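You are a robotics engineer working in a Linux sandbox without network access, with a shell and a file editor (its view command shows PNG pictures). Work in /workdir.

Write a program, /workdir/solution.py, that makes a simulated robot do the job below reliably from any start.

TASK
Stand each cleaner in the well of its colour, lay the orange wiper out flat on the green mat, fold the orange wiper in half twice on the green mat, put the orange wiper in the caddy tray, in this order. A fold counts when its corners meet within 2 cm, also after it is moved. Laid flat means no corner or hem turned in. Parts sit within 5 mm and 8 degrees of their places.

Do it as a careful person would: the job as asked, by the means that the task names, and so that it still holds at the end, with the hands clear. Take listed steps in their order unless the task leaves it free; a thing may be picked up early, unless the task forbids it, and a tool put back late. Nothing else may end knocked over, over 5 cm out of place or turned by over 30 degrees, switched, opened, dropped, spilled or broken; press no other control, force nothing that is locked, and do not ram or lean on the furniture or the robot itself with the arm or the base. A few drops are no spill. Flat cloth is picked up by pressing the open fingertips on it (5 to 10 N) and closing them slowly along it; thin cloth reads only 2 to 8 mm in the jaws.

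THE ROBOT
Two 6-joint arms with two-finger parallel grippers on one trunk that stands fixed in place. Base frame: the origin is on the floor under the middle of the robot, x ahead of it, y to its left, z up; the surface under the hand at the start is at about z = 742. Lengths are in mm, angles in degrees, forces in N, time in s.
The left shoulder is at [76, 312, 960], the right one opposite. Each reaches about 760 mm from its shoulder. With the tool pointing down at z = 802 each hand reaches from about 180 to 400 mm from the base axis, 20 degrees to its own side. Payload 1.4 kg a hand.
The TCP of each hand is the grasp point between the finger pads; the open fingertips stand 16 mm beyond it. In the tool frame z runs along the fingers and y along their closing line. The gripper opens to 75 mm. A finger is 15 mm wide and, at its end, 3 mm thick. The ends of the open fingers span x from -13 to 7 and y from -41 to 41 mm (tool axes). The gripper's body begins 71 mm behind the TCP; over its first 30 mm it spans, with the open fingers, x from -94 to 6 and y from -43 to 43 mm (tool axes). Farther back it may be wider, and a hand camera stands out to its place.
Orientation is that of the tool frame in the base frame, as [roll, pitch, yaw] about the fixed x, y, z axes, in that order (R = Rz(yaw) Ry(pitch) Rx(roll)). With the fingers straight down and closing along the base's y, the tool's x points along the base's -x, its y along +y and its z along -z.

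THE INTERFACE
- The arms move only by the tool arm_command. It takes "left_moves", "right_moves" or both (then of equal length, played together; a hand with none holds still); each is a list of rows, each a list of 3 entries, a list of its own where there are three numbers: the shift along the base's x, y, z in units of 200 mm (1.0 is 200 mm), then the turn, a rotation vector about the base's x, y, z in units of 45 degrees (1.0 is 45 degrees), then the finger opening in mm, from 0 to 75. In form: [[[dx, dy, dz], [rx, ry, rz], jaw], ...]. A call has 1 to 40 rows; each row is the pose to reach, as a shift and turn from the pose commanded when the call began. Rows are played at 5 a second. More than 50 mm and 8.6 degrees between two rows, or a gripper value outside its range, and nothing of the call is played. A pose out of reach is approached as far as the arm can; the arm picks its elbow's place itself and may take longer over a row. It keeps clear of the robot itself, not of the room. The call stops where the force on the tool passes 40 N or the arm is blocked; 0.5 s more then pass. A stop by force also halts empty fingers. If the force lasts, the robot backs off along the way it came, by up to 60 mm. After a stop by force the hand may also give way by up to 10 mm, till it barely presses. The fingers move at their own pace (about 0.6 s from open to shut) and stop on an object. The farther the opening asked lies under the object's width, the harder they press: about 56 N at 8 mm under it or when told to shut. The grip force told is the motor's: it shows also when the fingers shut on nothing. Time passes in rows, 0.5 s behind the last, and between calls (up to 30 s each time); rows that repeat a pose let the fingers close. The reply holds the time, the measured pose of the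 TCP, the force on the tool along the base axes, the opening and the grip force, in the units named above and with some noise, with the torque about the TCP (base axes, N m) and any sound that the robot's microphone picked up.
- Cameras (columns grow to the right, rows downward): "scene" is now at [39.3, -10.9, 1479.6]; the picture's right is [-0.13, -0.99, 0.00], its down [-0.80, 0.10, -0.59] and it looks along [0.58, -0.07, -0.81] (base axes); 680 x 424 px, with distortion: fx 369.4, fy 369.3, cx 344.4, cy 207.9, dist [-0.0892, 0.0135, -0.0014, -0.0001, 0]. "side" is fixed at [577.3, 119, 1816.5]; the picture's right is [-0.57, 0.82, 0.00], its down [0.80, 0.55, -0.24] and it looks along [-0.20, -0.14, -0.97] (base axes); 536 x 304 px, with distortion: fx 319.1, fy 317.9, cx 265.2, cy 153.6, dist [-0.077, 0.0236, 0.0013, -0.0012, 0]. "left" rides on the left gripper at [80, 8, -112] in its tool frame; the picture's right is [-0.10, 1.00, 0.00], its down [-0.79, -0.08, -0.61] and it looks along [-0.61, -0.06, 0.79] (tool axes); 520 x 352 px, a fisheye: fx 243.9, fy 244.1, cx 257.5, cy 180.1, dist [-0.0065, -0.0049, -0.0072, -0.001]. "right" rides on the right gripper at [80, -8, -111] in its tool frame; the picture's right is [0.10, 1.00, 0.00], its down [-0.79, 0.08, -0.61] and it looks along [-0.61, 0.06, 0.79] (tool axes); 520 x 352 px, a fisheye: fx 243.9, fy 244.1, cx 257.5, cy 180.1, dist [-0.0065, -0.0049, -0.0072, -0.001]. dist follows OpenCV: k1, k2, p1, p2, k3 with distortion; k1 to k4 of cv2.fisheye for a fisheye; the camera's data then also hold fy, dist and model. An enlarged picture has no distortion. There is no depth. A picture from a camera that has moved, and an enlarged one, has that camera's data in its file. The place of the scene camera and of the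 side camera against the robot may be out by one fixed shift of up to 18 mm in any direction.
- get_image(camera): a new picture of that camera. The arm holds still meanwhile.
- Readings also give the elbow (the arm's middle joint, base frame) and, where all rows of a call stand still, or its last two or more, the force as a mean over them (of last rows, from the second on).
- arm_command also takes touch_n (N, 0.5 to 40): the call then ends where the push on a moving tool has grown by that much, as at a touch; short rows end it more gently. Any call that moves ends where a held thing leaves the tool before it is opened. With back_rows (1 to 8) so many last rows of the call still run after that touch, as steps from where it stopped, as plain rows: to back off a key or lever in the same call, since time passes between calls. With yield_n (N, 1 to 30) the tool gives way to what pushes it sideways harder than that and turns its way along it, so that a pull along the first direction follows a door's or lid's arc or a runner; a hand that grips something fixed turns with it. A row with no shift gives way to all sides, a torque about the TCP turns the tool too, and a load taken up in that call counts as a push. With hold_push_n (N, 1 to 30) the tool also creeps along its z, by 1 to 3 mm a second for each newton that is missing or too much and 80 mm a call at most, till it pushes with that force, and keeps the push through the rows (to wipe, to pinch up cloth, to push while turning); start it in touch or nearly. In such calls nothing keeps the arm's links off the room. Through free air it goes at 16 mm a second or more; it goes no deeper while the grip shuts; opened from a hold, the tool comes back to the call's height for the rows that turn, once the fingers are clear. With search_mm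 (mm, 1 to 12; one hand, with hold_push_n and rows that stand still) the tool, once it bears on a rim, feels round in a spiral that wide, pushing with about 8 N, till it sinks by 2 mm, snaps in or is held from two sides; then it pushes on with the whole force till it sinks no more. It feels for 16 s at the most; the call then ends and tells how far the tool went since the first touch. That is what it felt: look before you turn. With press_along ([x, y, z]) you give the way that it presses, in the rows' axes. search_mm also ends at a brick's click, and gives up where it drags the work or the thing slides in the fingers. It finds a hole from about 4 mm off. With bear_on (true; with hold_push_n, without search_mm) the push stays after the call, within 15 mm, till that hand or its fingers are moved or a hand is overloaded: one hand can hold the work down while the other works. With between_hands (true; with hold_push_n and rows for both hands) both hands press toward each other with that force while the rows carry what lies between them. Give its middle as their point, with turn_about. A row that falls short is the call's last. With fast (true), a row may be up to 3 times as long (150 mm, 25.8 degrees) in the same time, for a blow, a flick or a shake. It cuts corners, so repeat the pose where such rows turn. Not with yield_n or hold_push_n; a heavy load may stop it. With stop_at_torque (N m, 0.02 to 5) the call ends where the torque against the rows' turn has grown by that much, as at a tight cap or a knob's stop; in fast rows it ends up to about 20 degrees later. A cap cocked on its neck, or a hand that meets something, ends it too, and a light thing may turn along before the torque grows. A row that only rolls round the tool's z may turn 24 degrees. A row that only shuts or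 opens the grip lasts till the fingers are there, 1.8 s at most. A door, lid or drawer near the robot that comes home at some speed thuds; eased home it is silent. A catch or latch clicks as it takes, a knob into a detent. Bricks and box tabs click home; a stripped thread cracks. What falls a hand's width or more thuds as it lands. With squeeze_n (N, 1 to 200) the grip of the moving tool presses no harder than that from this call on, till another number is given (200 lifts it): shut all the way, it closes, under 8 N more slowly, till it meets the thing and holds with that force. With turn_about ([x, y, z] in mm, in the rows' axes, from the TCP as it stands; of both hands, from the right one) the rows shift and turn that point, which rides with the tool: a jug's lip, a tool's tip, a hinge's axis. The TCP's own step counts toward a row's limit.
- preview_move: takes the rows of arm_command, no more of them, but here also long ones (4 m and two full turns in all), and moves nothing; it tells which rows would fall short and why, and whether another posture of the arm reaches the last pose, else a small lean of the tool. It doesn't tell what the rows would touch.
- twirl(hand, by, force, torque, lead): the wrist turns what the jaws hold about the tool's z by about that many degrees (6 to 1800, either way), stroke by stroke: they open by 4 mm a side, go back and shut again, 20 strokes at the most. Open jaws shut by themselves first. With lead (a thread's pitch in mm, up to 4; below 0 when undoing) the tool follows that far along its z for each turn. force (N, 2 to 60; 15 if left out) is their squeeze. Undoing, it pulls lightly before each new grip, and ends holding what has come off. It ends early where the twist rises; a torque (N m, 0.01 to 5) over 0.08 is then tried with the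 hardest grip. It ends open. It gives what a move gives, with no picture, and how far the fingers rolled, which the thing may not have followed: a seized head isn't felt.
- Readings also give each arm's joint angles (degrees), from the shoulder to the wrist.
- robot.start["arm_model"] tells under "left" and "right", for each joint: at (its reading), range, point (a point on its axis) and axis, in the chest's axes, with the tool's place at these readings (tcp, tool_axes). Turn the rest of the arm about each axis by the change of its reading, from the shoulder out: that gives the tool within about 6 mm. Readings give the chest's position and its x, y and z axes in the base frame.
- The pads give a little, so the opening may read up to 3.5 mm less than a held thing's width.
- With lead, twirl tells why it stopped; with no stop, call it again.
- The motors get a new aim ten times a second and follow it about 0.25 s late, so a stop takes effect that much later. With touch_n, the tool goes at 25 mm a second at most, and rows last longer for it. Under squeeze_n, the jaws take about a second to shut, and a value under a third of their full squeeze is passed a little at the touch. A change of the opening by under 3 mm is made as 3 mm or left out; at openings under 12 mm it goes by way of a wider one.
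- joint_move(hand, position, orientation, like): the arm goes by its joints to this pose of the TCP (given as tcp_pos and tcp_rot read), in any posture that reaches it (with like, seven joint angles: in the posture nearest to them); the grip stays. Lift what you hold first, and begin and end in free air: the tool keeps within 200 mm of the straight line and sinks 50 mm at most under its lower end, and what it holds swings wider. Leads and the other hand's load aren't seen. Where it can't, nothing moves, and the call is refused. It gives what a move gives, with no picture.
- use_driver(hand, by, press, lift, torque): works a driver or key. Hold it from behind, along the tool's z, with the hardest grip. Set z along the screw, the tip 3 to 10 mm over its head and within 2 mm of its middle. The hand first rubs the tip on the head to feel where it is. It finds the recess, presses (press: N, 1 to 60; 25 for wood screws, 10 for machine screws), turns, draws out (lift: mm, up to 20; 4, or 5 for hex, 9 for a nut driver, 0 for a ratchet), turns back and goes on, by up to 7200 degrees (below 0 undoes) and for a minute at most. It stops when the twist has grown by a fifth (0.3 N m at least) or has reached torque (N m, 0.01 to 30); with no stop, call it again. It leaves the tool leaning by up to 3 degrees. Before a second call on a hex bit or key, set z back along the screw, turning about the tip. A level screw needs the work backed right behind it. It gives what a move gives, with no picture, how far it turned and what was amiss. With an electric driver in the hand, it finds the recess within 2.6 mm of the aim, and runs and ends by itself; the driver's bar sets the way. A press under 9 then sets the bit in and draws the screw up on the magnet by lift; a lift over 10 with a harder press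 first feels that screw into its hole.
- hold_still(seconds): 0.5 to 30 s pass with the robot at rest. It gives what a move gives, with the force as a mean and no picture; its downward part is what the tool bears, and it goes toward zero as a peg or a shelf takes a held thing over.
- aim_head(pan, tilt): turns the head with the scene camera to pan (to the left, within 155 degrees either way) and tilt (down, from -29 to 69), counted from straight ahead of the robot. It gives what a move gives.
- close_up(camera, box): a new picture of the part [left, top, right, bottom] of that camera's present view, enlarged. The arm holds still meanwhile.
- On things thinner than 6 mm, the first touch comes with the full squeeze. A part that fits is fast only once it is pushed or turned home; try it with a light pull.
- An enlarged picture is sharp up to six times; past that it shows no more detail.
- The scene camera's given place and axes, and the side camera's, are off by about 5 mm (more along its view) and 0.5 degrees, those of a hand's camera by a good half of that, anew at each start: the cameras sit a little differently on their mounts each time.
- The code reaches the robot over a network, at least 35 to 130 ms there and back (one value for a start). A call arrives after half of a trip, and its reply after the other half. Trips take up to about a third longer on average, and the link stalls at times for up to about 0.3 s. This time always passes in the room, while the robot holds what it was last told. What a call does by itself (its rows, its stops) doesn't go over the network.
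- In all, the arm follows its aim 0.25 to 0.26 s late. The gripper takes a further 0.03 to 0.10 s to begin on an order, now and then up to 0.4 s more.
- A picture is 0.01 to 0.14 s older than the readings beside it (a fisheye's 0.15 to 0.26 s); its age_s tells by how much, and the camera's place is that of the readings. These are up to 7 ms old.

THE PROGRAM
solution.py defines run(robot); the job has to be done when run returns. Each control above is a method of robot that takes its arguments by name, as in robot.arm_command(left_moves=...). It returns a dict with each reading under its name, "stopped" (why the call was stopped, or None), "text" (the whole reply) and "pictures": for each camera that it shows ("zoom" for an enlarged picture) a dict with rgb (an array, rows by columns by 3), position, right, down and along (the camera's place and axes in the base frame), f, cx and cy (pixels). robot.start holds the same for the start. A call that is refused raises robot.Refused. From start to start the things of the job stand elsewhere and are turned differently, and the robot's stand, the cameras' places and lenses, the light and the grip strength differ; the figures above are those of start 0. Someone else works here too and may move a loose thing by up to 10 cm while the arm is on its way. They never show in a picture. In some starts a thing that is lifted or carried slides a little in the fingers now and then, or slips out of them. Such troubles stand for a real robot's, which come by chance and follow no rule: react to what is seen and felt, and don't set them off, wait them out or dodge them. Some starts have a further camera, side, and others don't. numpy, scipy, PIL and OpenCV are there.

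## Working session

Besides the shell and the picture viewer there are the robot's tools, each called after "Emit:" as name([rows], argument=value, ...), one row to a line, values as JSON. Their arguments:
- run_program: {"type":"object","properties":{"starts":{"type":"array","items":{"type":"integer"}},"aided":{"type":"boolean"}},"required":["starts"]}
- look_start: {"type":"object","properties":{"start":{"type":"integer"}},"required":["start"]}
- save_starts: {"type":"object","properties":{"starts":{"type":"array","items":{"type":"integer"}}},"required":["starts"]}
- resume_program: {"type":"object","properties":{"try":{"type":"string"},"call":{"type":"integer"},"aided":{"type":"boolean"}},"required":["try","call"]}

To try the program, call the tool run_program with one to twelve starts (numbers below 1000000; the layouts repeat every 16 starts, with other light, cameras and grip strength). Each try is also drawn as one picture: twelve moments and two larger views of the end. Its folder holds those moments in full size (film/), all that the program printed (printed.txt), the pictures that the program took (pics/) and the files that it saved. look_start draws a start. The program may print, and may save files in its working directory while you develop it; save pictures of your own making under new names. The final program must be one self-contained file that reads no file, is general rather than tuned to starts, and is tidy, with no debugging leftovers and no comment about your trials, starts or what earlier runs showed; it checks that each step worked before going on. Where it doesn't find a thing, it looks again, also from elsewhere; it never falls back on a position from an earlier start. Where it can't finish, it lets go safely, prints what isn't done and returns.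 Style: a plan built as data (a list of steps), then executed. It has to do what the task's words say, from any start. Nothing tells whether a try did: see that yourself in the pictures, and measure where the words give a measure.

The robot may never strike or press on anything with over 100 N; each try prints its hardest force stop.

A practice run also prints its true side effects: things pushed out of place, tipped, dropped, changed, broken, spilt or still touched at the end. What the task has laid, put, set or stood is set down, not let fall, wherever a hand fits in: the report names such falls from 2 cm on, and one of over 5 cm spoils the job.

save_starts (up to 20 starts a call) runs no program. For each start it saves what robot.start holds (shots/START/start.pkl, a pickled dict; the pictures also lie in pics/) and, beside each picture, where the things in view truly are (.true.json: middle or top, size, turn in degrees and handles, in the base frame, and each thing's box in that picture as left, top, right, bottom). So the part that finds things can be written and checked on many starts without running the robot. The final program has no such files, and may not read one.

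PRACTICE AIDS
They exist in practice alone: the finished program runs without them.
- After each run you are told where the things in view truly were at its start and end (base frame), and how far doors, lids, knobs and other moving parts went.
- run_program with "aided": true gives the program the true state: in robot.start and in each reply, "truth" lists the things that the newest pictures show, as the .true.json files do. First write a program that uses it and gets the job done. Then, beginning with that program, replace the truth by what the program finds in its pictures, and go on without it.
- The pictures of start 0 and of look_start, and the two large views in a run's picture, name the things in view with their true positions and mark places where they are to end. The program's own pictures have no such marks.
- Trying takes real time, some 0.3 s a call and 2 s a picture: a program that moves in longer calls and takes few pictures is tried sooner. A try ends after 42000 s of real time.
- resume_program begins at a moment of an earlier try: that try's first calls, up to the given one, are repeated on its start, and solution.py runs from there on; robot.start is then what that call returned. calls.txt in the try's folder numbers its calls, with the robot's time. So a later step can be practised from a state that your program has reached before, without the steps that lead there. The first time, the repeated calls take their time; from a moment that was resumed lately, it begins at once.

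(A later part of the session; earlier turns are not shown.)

```bash
cd /workdir && ls src dev runs && wc -l src/*.py dev/*.py
```

```text
dev:
__pycache__
calfit.py
calfit2.py
calfit3.py
calfit4.py
capcheck.py
cfg.py
common.py
crop.py
devtools.py
dims.py
ed.py
expA.py
expB.py
expC.py
expD.py
expE.py
expF.py
expG.py
expH.py
expI.py
expJ.py
expK.py
fake.py
footcheck.py
footscan.py
gm.py
last.sh
lib0.py
matsize.py
pinches.py
plancheck.py
poseerr.py
pushes.py
setup.py
sol.py
strip.py
surveycheck.py
trials.py

runs:
002_start0
003_start0
003_start16
004_start0
006_start0
006_start11
006_start2
006_start6
007_start0
007_start2
007_start27
007_start6
008_start0
008_start1
008_start11
008_start14
008_start2
008_start3
008_start4
008_start5
008_start6
008_start7
008_start8
008_start9
009_start0
009_start1
009_start11
009_start2
009_start4
009_start8
010_start0
010_start1
010_start11
010_start2
010_start4
010_start8
011_start0
011_start16
012_start0
012_start1
012_start11
012_start14
012_start2
012_start3
012_start4
012_start5
012_start6
012_start7
012_start8
012_start9
013_start0
013_start1
013_start11
013_start14
013_start2
013_start3
013_start4
013_start5
013_start6
013_start7
013_start8
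013_start9
014_start0
014_start1
014_start11
014_start3
015_start0
015_start1
015_start10
015_start11
015_start14
015_start3
016_start0
016_start1
016_start10
016_start11
016_start12
016_start14
016_start15
016_start2
016_start3
016_start5
016_start8
016_start9
017_start1
017_start10
017_start13
017_start14
017_start15
017_start2
017_start3
017_start4
017_start5
017_start6
017_start7
017_start9
018_start8
019_start8
020_start8
021_start8
022_start8

src:
10_geometry.py
20_rig.py
30_vision.py
40_bench.py
50_cleaners.py
60_cloth.py
   267 src/10_geometry.py
   192 src/20_rig.py
    76 src/30_vision.py
   173 src/40_bench.py
   402 src/50_cleaners.py
   157 src/60_cloth.py
    18 dev/calfit.py
    50 dev/calfit2.py
    46 dev/calfit3.py
    21 dev/calfit4.py
    11 dev/capcheck.py
     1 dev/cfg.py
    32 dev/common.py
     9 dev/crop.py
    63 dev/devtools.py
    23 dev/dims.py
     4 dev/ed.py
    74 dev/expA.py
    23 dev/expB.py
    44 dev/expC.py
    36 dev/expD.py
    31 dev/expE.py
    72 dev/expF.py
   101 dev/expG.py
    17 dev/expH.py
    18 dev/expI.py
    52 dev/expJ.py
    65 dev/expK.py
    21 dev/fake.py
    24 dev/footcheck.py
    17 dev/footscan.py
    19 dev/gm.py
    89 dev/lib0.py
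    34 dev/matsize.py
    12 dev/pinches.py
    20 dev/plancheck.py
    44 dev/poseerr.py
    25 dev/pushes.py
    35 dev/setup.py
  1267 dev/sol.py
    29 dev/strip.py
    13 dev/surveycheck.py
    10 dev/trials.py
  3737 total
```

```bash
cd /workdir && cat src/10_geometry.py src/20_rig.py
```

```text
"""Stand four cleaners in their wells, then spread, fold and stow a wiper.

Lengths are in mm and angles in degrees. Places are given in a frame that is
the robot's base frame as the scene camera sees it, levelled on the green mat.
"""
import functools
import itertools
from collections import namedtuple

import cv2
import numpy as np
from scipy import ndimage, optimize
from scipy.spatial import KDTree
from scipy.spatial.transform import Rotation

HANDS = ("left", "right")
OTHER = {"left": "right", "right": "left"}
SIDE = {"left": 1.0, "right": -1.0}
UP = np.array([0.0, 0.0, 1.0])

MAT_Z, MAT_SIZE = 742.0, 381.0
TABLE_Z = 740.0
WIPER_SIZE = 296.0
FINGERTIP = np.array([0.0, 0.0, 14.0])

Pose = namedtuple("Pose", "pos rot")


class Trouble(Exception):
    """A step did not work out."""


# ---------------------------------------------------------------- geometry

def vec(*parts):
    return np.hstack(parts).astype(float)


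def length(v):
    return np.linalg.norm(v, axis=-1)


def unit(v):
    return v / np.maximum(length(v), 1e-9)[..., None]


def heading(v):
    return np.degrees(np.arctan2(v[..., 1], v[..., 0]))


def toward(angle):
    angle = np.radians(angle)
    return np.stack([np.cos(angle), np.sin(angle)], axis=-1)


def leftward(v):
    return np.stack([-v[..., 1], v[..., 0]], axis=-1)


def wrap(angle, period=360.0):
    return (angle + period / 2) % period - period / 2


def at_height(xy, z):
    xy = np.asarray(xy, float)[..., :2]
    return np.concatenate([xy, np.broadcast_to(z, xy.shape[:-1])[..., None]], axis=-1)


def turn(rotvec):
    shape = np.shape(rotvec)[:-1] + (3, 3)
    return Rotation.from_rotvec(np.reshape(rotvec, (-1, 3)), degrees=True).as_matrix().reshape(shape)


def turn_between(start, end):
    return Rotation.from_matrix(end @ start.T).as_rotvec(degrees=True)


def tool(azimuth, lean):
    """Tool axes with a level closing line and the fingers leaning toward azimuth."""
    angles = np.stack(np.broadcast_arrays(azimuth, np.negative(lean)), axis=-1)
    return Rotation.from_euler("ZY", angles, degrees=True).as_matrix() * [-1.0, 1.0, -1.0]


def tip_pose(point, rot):
    """The pose that puts the fingertips at a point."""
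    return Pose(point - rot @ FINGERTIP, rot)


def tip_of(pose):
    return pose.pos + pose.rot @ FINGERTIP


def stacked(poses):
    return Pose(*map(np.array, zip(*poses)))


def shifted(pose, shift):
    return Pose(pose.pos + shift, pose.rot)


def between(start, end, share):
    return Pose(start.pos + share * (end.pos - start.pos),
                turn(share * turn_between(start.rot, end.rot)) @ start.rot)


# --------------------------------------------------------- arm and gripper

class Arm:
    """The joints of one arm, and how far the hand truly lies from its readings."""

    LIMITS = np.array([[-110.0, -60, 26, -88, -70, -118], [110, 118, 170, 88, 70, 118]])
    SAG = vec(0, 0.065, 0.1, 0.25, 0.7, 0)  # degrees for each N m that a joint bears
    # The errors are: six joint zeros, shift and tilt of the base, turn and shift of the camera.
    USUAL_ERRORS = vec(0, -0.6, 0.3, np.zeros(6), 0.1, -0.7, np.zeros(6))
    ERROR_SPREAD = vec(0.5, 0.5, 0.5, 1.3, 1.5, 3, 5, 5, 5, 0.2, 0.3, 0.3, 0.3, 0.3, 2.8, 2.8, 2.8)

    def __init__(self, hand):
        self.base = vec(60, 300 * SIDE[hand], 960)
        self.errors = self.USUAL_ERRORS

    def bearing(self, point):
        return heading(point[..., :2] - self.base[:2])

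    def angles(self, pose):
        """Joint angles, from the base to the wrist, for one pose or an array of them."""
        upper_arm, forearm = 264.0, np.hypot(245.0, 60.0)
        wrist = pose.pos - pose.rot @ vec(44.0, 0.0, 166.3) - self.base
        swing = heading(wrist)
        hand = turn(-np.multiply.outer(swing, UP)) @ pose.rot * [-1, 1, -1]
        pitch = np.arctan2(hand[..., 0, 2], hand[..., 2, 2])
        out = length(wrist[..., :2]) - 20.0 + 74.0 * np.sin(pitch)
        rise = wrist[..., 2] + 74.0 * np.cos(pitch)
        bend = np.arccos(np.clip((out ** 2 + rise ** 2 - upper_arm ** 2 - forearm ** 2)
                                 / (2 * upper_arm * forearm), -1, 1))
        shoulder = np.arctan2(out, rise) - np.arctan2(forearm * np.sin(bend), upper_arm + forearm * np.cos(bend))
        elbow = bend + np.arctan2(60.0, 245.0)
        return np.degrees(np.stack([np.radians(swing), shoulder, elbow, pitch + np.pi - shoulder - elbow,
                                    -np.arcsin(np.clip(hand[..., 1, 2], -1, 1)),
                                    np.arctan2(hand[..., 1, 0], hand[..., 1, 1])], axis=-1))

    def links(self, angles):
        """Axis and place of each joint, and the pose of the tool."""
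        axes, places, place, rot = [], [], self.base, np.eye(3)
        chain = ((2, (20, 0, 0)), (1, (0, 0, 264)), (1, (-60, 0, 245)),
                 (1, (0, 0, -74)), (0, (0, 0, 0)), (2, (-44, 0, -166.3)))
        for angle, (axis, link) in zip(angles - [0, 0, 0, 180, 0, 0], chain):
            axes.append(rot[:, axis])
            places.append(place)
            rot = rot @ turn(angle * np.eye(3)[axis])
            place = place + rot @ link
        return np.array(axes), np.array(places), Pose(place, rot * [-1, 1, -1])

    def slack(self, angles):
        """How far the joints stand from their readings."""
        axes, places, pose = self.links(angles)
        centres = np.vstack([(places[1:4] + places[2:5]) / 2,
                             places[4] + [[0, 0, 30], [15, 0, 90]] @ pose.rot.T])
        moments = np.cross(centres - places[:, None], -0.00981 * UP) * vec(1.2, 1.0, 0.4, 0.4, 0.7)[:, None]
        return self.errors[:6] + self.SAG * np.triu(np.einsum("jmk,jk->jm", moments, axes), -1).sum(axis=1)

    def true(self, read):
        angles, tilt = self.angles(read), turn(vec(self.errors[9:11], 0))
        pose = self.links(angles + self.slack(angles))[2]
        return Pose(self.base + self.errors[6:9] + tilt @ (pose.pos - self.base), tilt @ pose.rot)

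    def true_angles(self, pose):
        tilt = turn(vec(self.errors[9:11], 0))
        return self.angles(Pose(self.base + (pose.pos - self.base - self.errors[6:9]) @ tilt, tilt.T @ pose.rot))

    def told(self, pose):
        """What the arm has to read for the hand to be truly at this pose."""
        angles = self.true_angles(pose)
        return self.links(angles - self.slack(angles))[2]

    def room(self, pose):
        """Degrees left to the nearest joint limit; below 0 if out of reach."""
        angles = self.true_angles(pose) - self.errors[:6]
        return np.minimum(angles - self.LIMITS[0], self.LIMITS[1] - angles).min(axis=-1)

    def camera(self, read, mount):
        """The true pose of a camera that is said to sit at mount in the tool frame."""
        pose = self.true(read)
        return Pose(pose.pos + pose.rot @ (mount.pos + self.errors[14:]),
                    pose.rot @ turn(self.errors[11:14]) @ mount.rot)

    def swing_to(self, start, end, draw):
        """Poses on the way that turns all joints evenly, with the hand drawn in on the way by draw."""
        first, last = self.angles(start), self.angles(end)
        poses = []
        for share in np.linspace(0, 1, 21)[1:-1]:
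            pose = self.links(first + (last - first) * share)[2]
            poses.append(shifted(pose, vec(-draw * np.sin(np.pi * share) * toward(self.bearing(pose.pos)), 0)))
        return poses + [end]


def gripper_points(opening):
    """Points on the surface of the hand, in the tool frame."""
    points = []
    for z, back, thick in ((15, -8, 3), (5, -13, 4), (-5, -21, 7), (-16, -30, 10), (-28, -41, 15),
                           (-39, -55, 22), (-48, -72, 29), (-55, -95, 31), (-70, -95, 31)):
        for x in np.linspace(back, 7, 2 + int(-back / 14)):
            points += [(x, side * (opening / 2 + out), z)
                       for side in (-1, 1) for out in np.linspace(0, thick, 2 + thick // 16)]
    points += itertools.product(np.linspace(-94, 6, 8), np.linspace(-46, 46, 7), (-64, -88))
    for z in (-105, -125, -145, -170, -200, -240):
        points += [(*(vec(-44, 0) + 32 * toward(angle)), z) for angle in range(0, 360, 30)]
    points += itertools.product((-120, -95), (-30, 0, 30), (-138, -170, -200))
    points += [(x, 0, -118) for x in range(0, 70, 14)]
    points += itertools.product((66, 84, 102), (-22, 0, 22), (-102, -120, -138))
    return np.array(points, float)


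class Post(namedtuple("Post", "centre radius top")):
    """An upright cylinder that stands on the table."""

    def distance(self, points):
        flat = np.sqrt((points[..., 0] - self.centre[0]) ** 2 + (points[..., 1] - self.centre[1]) ** 2)
        return outside(flat - self.radius, points[..., 2] - self.top)


class Block(namedtuple("Block", "centre yaw half bottom top")):
    """An upright box."""

    def distance(self, points):
        (cos, sin), x, y = toward(self.yaw), points[..., 0] - self.centre[0], points[..., 1] - self.centre[1]
        flat = outside(abs(x * cos + y * sin) - self.half[0], abs(y * cos - x * sin) - self.half[1])
        return outside(flat, np.maximum(points[..., 2] - self.top, self.bottom - points[..., 2]))


class Wall(namedtuple("Wall", "point normal")):
    """An upright plane; the free side is the one that the normal points to."""

    def distance(self, points):
        return (points[..., :2] - self.point) @ self.normal


class Cloud(KDTree):
    """A thing that is known by points on its surface."""

    def distance(self, points):
        return self.query(points, distance_upper_bound=60)[0].clip(max=60) - 8


def walls_between(tips):
    """For each hand, a wall half way to the other hand's fingertips, if that hand is at work too."""
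    return {hand: [Wall((tip + tips[OTHER[hand]])[:2] / 2, unit((tip - tips[OTHER[hand]])[:2]))]
            if len(tips) > 1 else [] for hand, tip in tips.items()}


def outside(a, b):
    return np.sqrt(np.maximum(a, 0) ** 2 + np.maximum(b, 0) ** 2) + np.minimum(np.maximum(a, b), 0)


def placed(pose, points):
    """Where points of the tool are, for one pose or an array of them."""
    return points @ np.swapaxes(pose.rot, -1, -2) + pose.pos[..., None, :]


def clearance(pose, points, obstacles):
    """The least distance from points of the tool to the obstacles, for one pose or an array of them."""
    cloud = placed(pose, points)
    return np.min([thing.distance(cloud).min(axis=-1) for thing in obstacles], axis=0)


ROBOT_BODY = {"shelf": Block(vec(0, 0), 0.0, (170.0, 410.0), 805.0, 865.0),
              "left shoulder": Post(vec(60, 300), 76.0, 1030.0), "right shoulder": Post(vec(60, -300), 76.0, 1030.0)}
TABLE = Block(vec(0, 0), 0.0, (2000.0, 2000.0), 0.0, MAT_Z)


# ------------------------------------------------------- cameras and motion

class Picture:
    """A picture together with the place and lens of its camera."""

    def __init__(self, data):
        self.rgb = data["rgb"]
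        self.pos = np.array(data["position"], float)
        axes = np.array([data["right"], data["down"], data["along"]], float).T
        self.rot = Rotation.from_matrix(axes).as_matrix()
        self.lens = np.array([[data["f"], 0, data["cx"]], [0, data.get("fy", data["f"]), data["cy"]], [0, 0, 1.0]])
        self.dist = np.array(data["dist"], float) if "dist" in data else np.zeros(5)
        self.fisheye = data.get("model") == "fisheye"
        self.size = vec(self.rgb.shape[1], self.rgb.shape[0])

    def pixels(self, points):
        x, y, z = np.moveaxis((np.asarray(points, float) - self.pos) @ self.rot, -1, 0)
        if self.fisheye:
            off = np.maximum(np.hypot(x, y), 1e-9)
            angle = np.minimum(np.arctan2(off, z), 1.3)
            scale = angle * np.polyval(vec(self.dist[::-1], 1), angle ** 2) / off
            x, y = x * scale, y * scale
        else:
            k1, k2, p1, p2, k3 = self.dist
            x, y = x / np.maximum(z, 1e-3), y / np.maximum(z, 1e-3)
            r2 = x * x + y * y
            scale = np.polyval([k3, k2, k1, 1], np.minimum(r2, 2.5))
            x, y = (x * scale + 2 * p1 * x * y + p2 * (r2 + 2 * x * x),
                    y * scale + 2 * p2 * x * y + p1 * (r2 + 2 * y * y))
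        return np.stack([x, y], axis=-1) * self.lens.diagonal()[:2] + self.lens[:2, 2]

    def rays(self, pixels):
        pixels = np.asarray(pixels, float)
        flat = pixels.reshape(-1, 1, 2)
        if self.fisheye:
            plane = cv2.fisheye.undistortPoints(flat, self.lens, self.dist)
        else:
            plane = cv2.undistortPointsIter(flat, self.lens, self.dist, None, None, (3, 20, 1e-6))
        return unit(at_height(plane.reshape(pixels.shape), 1.0)) @ self.rot.T

    def places(self, pixels, z):
        """Where the rays through these pixels come down to height z."""
        return strike(self.pos, self.rays(pixels), z)

    def inside(self, pixels, margin=0):
        return np.all((pixels >= margin) & (pixels <= self.size - 1 - margin), axis=-1)


def strike(origin, rays, z):
    return origin[:2] + rays[..., :2] * ((z - origin[2]) / np.minimum(rays[..., 2], -1e-3))[..., None]


def sample(image, pixels):
    """Interpolated values of an image at any array of pixel places."""
    if image.ndim == 3:
        return np.stack([sample(image[..., k], pixels) for k in range(image.shape[2])], axis=-1)
    return ndimage.map_coordinates(image, [pixels[..., 1], pixels[..., 0]], np.float32, order=1, mode="nearest")


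class Rig:
    """The robot, with the corrections found for its arms and its scene camera."""

    def __init__(self, robot):
        self.robot = robot
        self.state = dict(robot.start)
        self.arms = {hand: Arm(hand) for hand in HANDS}
        self.jaw = {hand: min(75.0, self.width(hand)) for hand in HANDS}
        self.scene_error = Pose(np.zeros(3), np.eye(3))
        self.lenses = dict(robot.start["pictures"])
        self.mounts = {hand: self.mount(hand, Picture(self.lenses[hand])) for hand in HANDS}

    def call(self, control, **arguments):
        try:
            reply = getattr(self.robot, control)(**arguments)
        except self.robot.Refused as refusal:
            raise Trouble(f"{control} was refused: {refusal}") from None
        self.state.update(reply)
        return reply

    def reading(self, hand):
        return Pose(vec(self.state[hand + "_tcp_pos"]),
                    Rotation.from_euler("xyz", self.state[hand + "_tcp_rot"], degrees=True).as_matrix())

    def pose(self, hand):
        return self.arms[hand].true(self.reading(hand))

    def tip(self, hand):
        return tip_of(self.pose(hand))

    def width(self, hand):
        return self.state[hand + "_width"]

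    def mount(self, hand, picture):
        read = self.reading(hand)
        return Pose((picture.pos - read.pos) @ read.rot, read.rot.T @ picture.rot)

    def placed(self, camera, data):
        picture = Picture(data)
        if camera == "scene":
            picture.pos, picture.rot = picture.pos + self.scene_error.pos, self.scene_error.rot @ picture.rot
        else:
            picture.pos, picture.rot = self.arms[camera].camera(self.reading(camera), self.mount(camera, picture))
        return picture

    def look(self, camera):
        self.lenses[camera] = self.call("get_image", camera=camera)["pictures"][camera]
        return self.placed(camera, self.lenses[camera])

    def view(self, camera):
        """The geometry of a camera's whole view as it is now, without a new picture."""
        picture = self.placed(camera, self.lenses[camera])
        if camera != "scene":
            picture.pos, picture.rot = self.arms[camera].camera(self.reading(camera), self.mounts[camera])
        return picture

    def look_at(self, camera, points):
        """An enlarged picture that takes in these points."""
        view = self.view(camera)
        pixels = np.clip(view.pixels(points).reshape(-1, 2), 0, view.size)
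        middle = (pixels.min(axis=0) + pixels.max(axis=0)) / 2
        half = np.minimum(np.maximum(np.ptp(pixels, axis=0) / 2 + 2, view.size / 12), view.size / 2)
        middle = np.clip(middle, half, view.size - half)
        box = [int(edge) for edge in vec(middle - half, middle + half)]
        return self.placed(camera, self.call("close_up", camera=camera, box=box)["pictures"]["zoom"])

    def wait(self, seconds):
        self.call("hold_still", seconds=seconds)

    def play(self, tracks, jaws=None, **options):
        """Play one reading a row for each hand in tracks; tell why the motion stopped, if it did."""
        count = len(next(iter(tracks.values())))
        openings = {hand: np.broadcast_to((jaws or {}).get(hand, self.jaw[hand]), count) for hand in tracks}
        origins, done = {hand: self.reading(hand) for hand in tracks}, 0
        while done < count:
            rows = {hand: np.array([[(pose.pos - origins[hand].pos) / 200, turn_between(origins[hand].rot, pose.rot) / 45]
                                    for pose in track[done:done + 40]]) for hand, track in tracks.items()}
            # A call holds 40 rows at most, and its turn is kept well under half a circle.
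            take = min(np.argmax(np.append(length(part[:, 1]) > 2.2, True)) for part in rows.values())
            stopped = self.call("arm_command", **options, **{
                hand + "_moves": [row.tolist() + [float(jaw)] for row, jaw in zip(part[:take], openings[hand][done:])]
                for hand, part in rows.items()})["stopped"]
            done += take
            origins = {hand: track[done - 1] for hand, track in tracks.items()}
            self.jaw.update({hand: float(openings[hand][done - 1]) for hand in tracks})
            if stopped:
                return stopped
            for hand, goal in origins.items():
                if "hold_push_n" not in options and length(self.reading(hand).pos - goal.pos) > 38:
                    return f"the {hand} hand fell short"
        return None

    def try_move(self, routes, step=44.0, jaws=None, **options):
        """Lead the hands through their waypoints together, at up to step mm a row; tell why they stopped early."""
        routes = {hand: [self.reading(hand)] + [self.arms[hand].told(pose) for pose in
                                                (route if isinstance(route, list) else [route])]
                  for hand, route in routes.items()}
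        legs = np.max([[max(length(b.pos - a.pos) / step, length(turn_between(a.rot, b.rot)) / 7.4, 1e-3)
                        for a, b in zip(route, route[1:])] for route in routes.values()], axis=0)
        ends = np.cumsum(vec(0, legs))
        pace = np.ones(int(np.ceil(ends[-1])) + (1 if ends[-1] > 2 else 0))
        pace[[0, -1]] = 0.5 if ends[-1] > 2 else 1.0
        marks = np.interp(np.cumsum(pace) / pace.sum() * ends[-1], ends, np.arange(len(ends)))
        leg = np.minimum(marks.astype(int), len(legs) - 1)
        tracks = {hand: [between(route[k], route[k + 1], mark - k) for k, mark in zip(leg, marks)]
                  for hand, route in routes.items()}
        return self.play(tracks, jaws, **options)

    def move(self, routes, step=44.0, jaws=None, **options):
        stopped = self.try_move(routes, step, jaws, **options)
        if stopped:
            raise Trouble(f"a move ended early: {stopped}")

    def nudge(self, hand, pose):
        """Make a short move and let the hand come to rest."""
        start, goal = self.reading(hand), self.arms[hand].told(pose)
        count = 1 + int(max(length(goal.pos - start.pos) / 8, length(turn_between(start.rot, goal.rot)) / 4))
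        stopped = self.play({hand: [between(start, goal, (k + 1) / count) for k in range(count)] + [goal]})
        if stopped:
            raise Trouble(f"a move ended early: {stopped}")

    def settle(self, poses, within=1.5):
        """Correct the hands till they rest at these poses."""
        for _ in range(4):
            if max(length(tip_of(pose) - self.tip(hand)) for hand, pose in poses.items()) < within:
                return
            self.move(poses, step=15)

    def stand(self, jaws, **options):
        """Play rows that stand still; jaws holds each hand's openings, one a row."""
        return self.play({hand: [self.reading(hand)] * len(row) for hand, row in jaws.items()}, jaws, **options)
```

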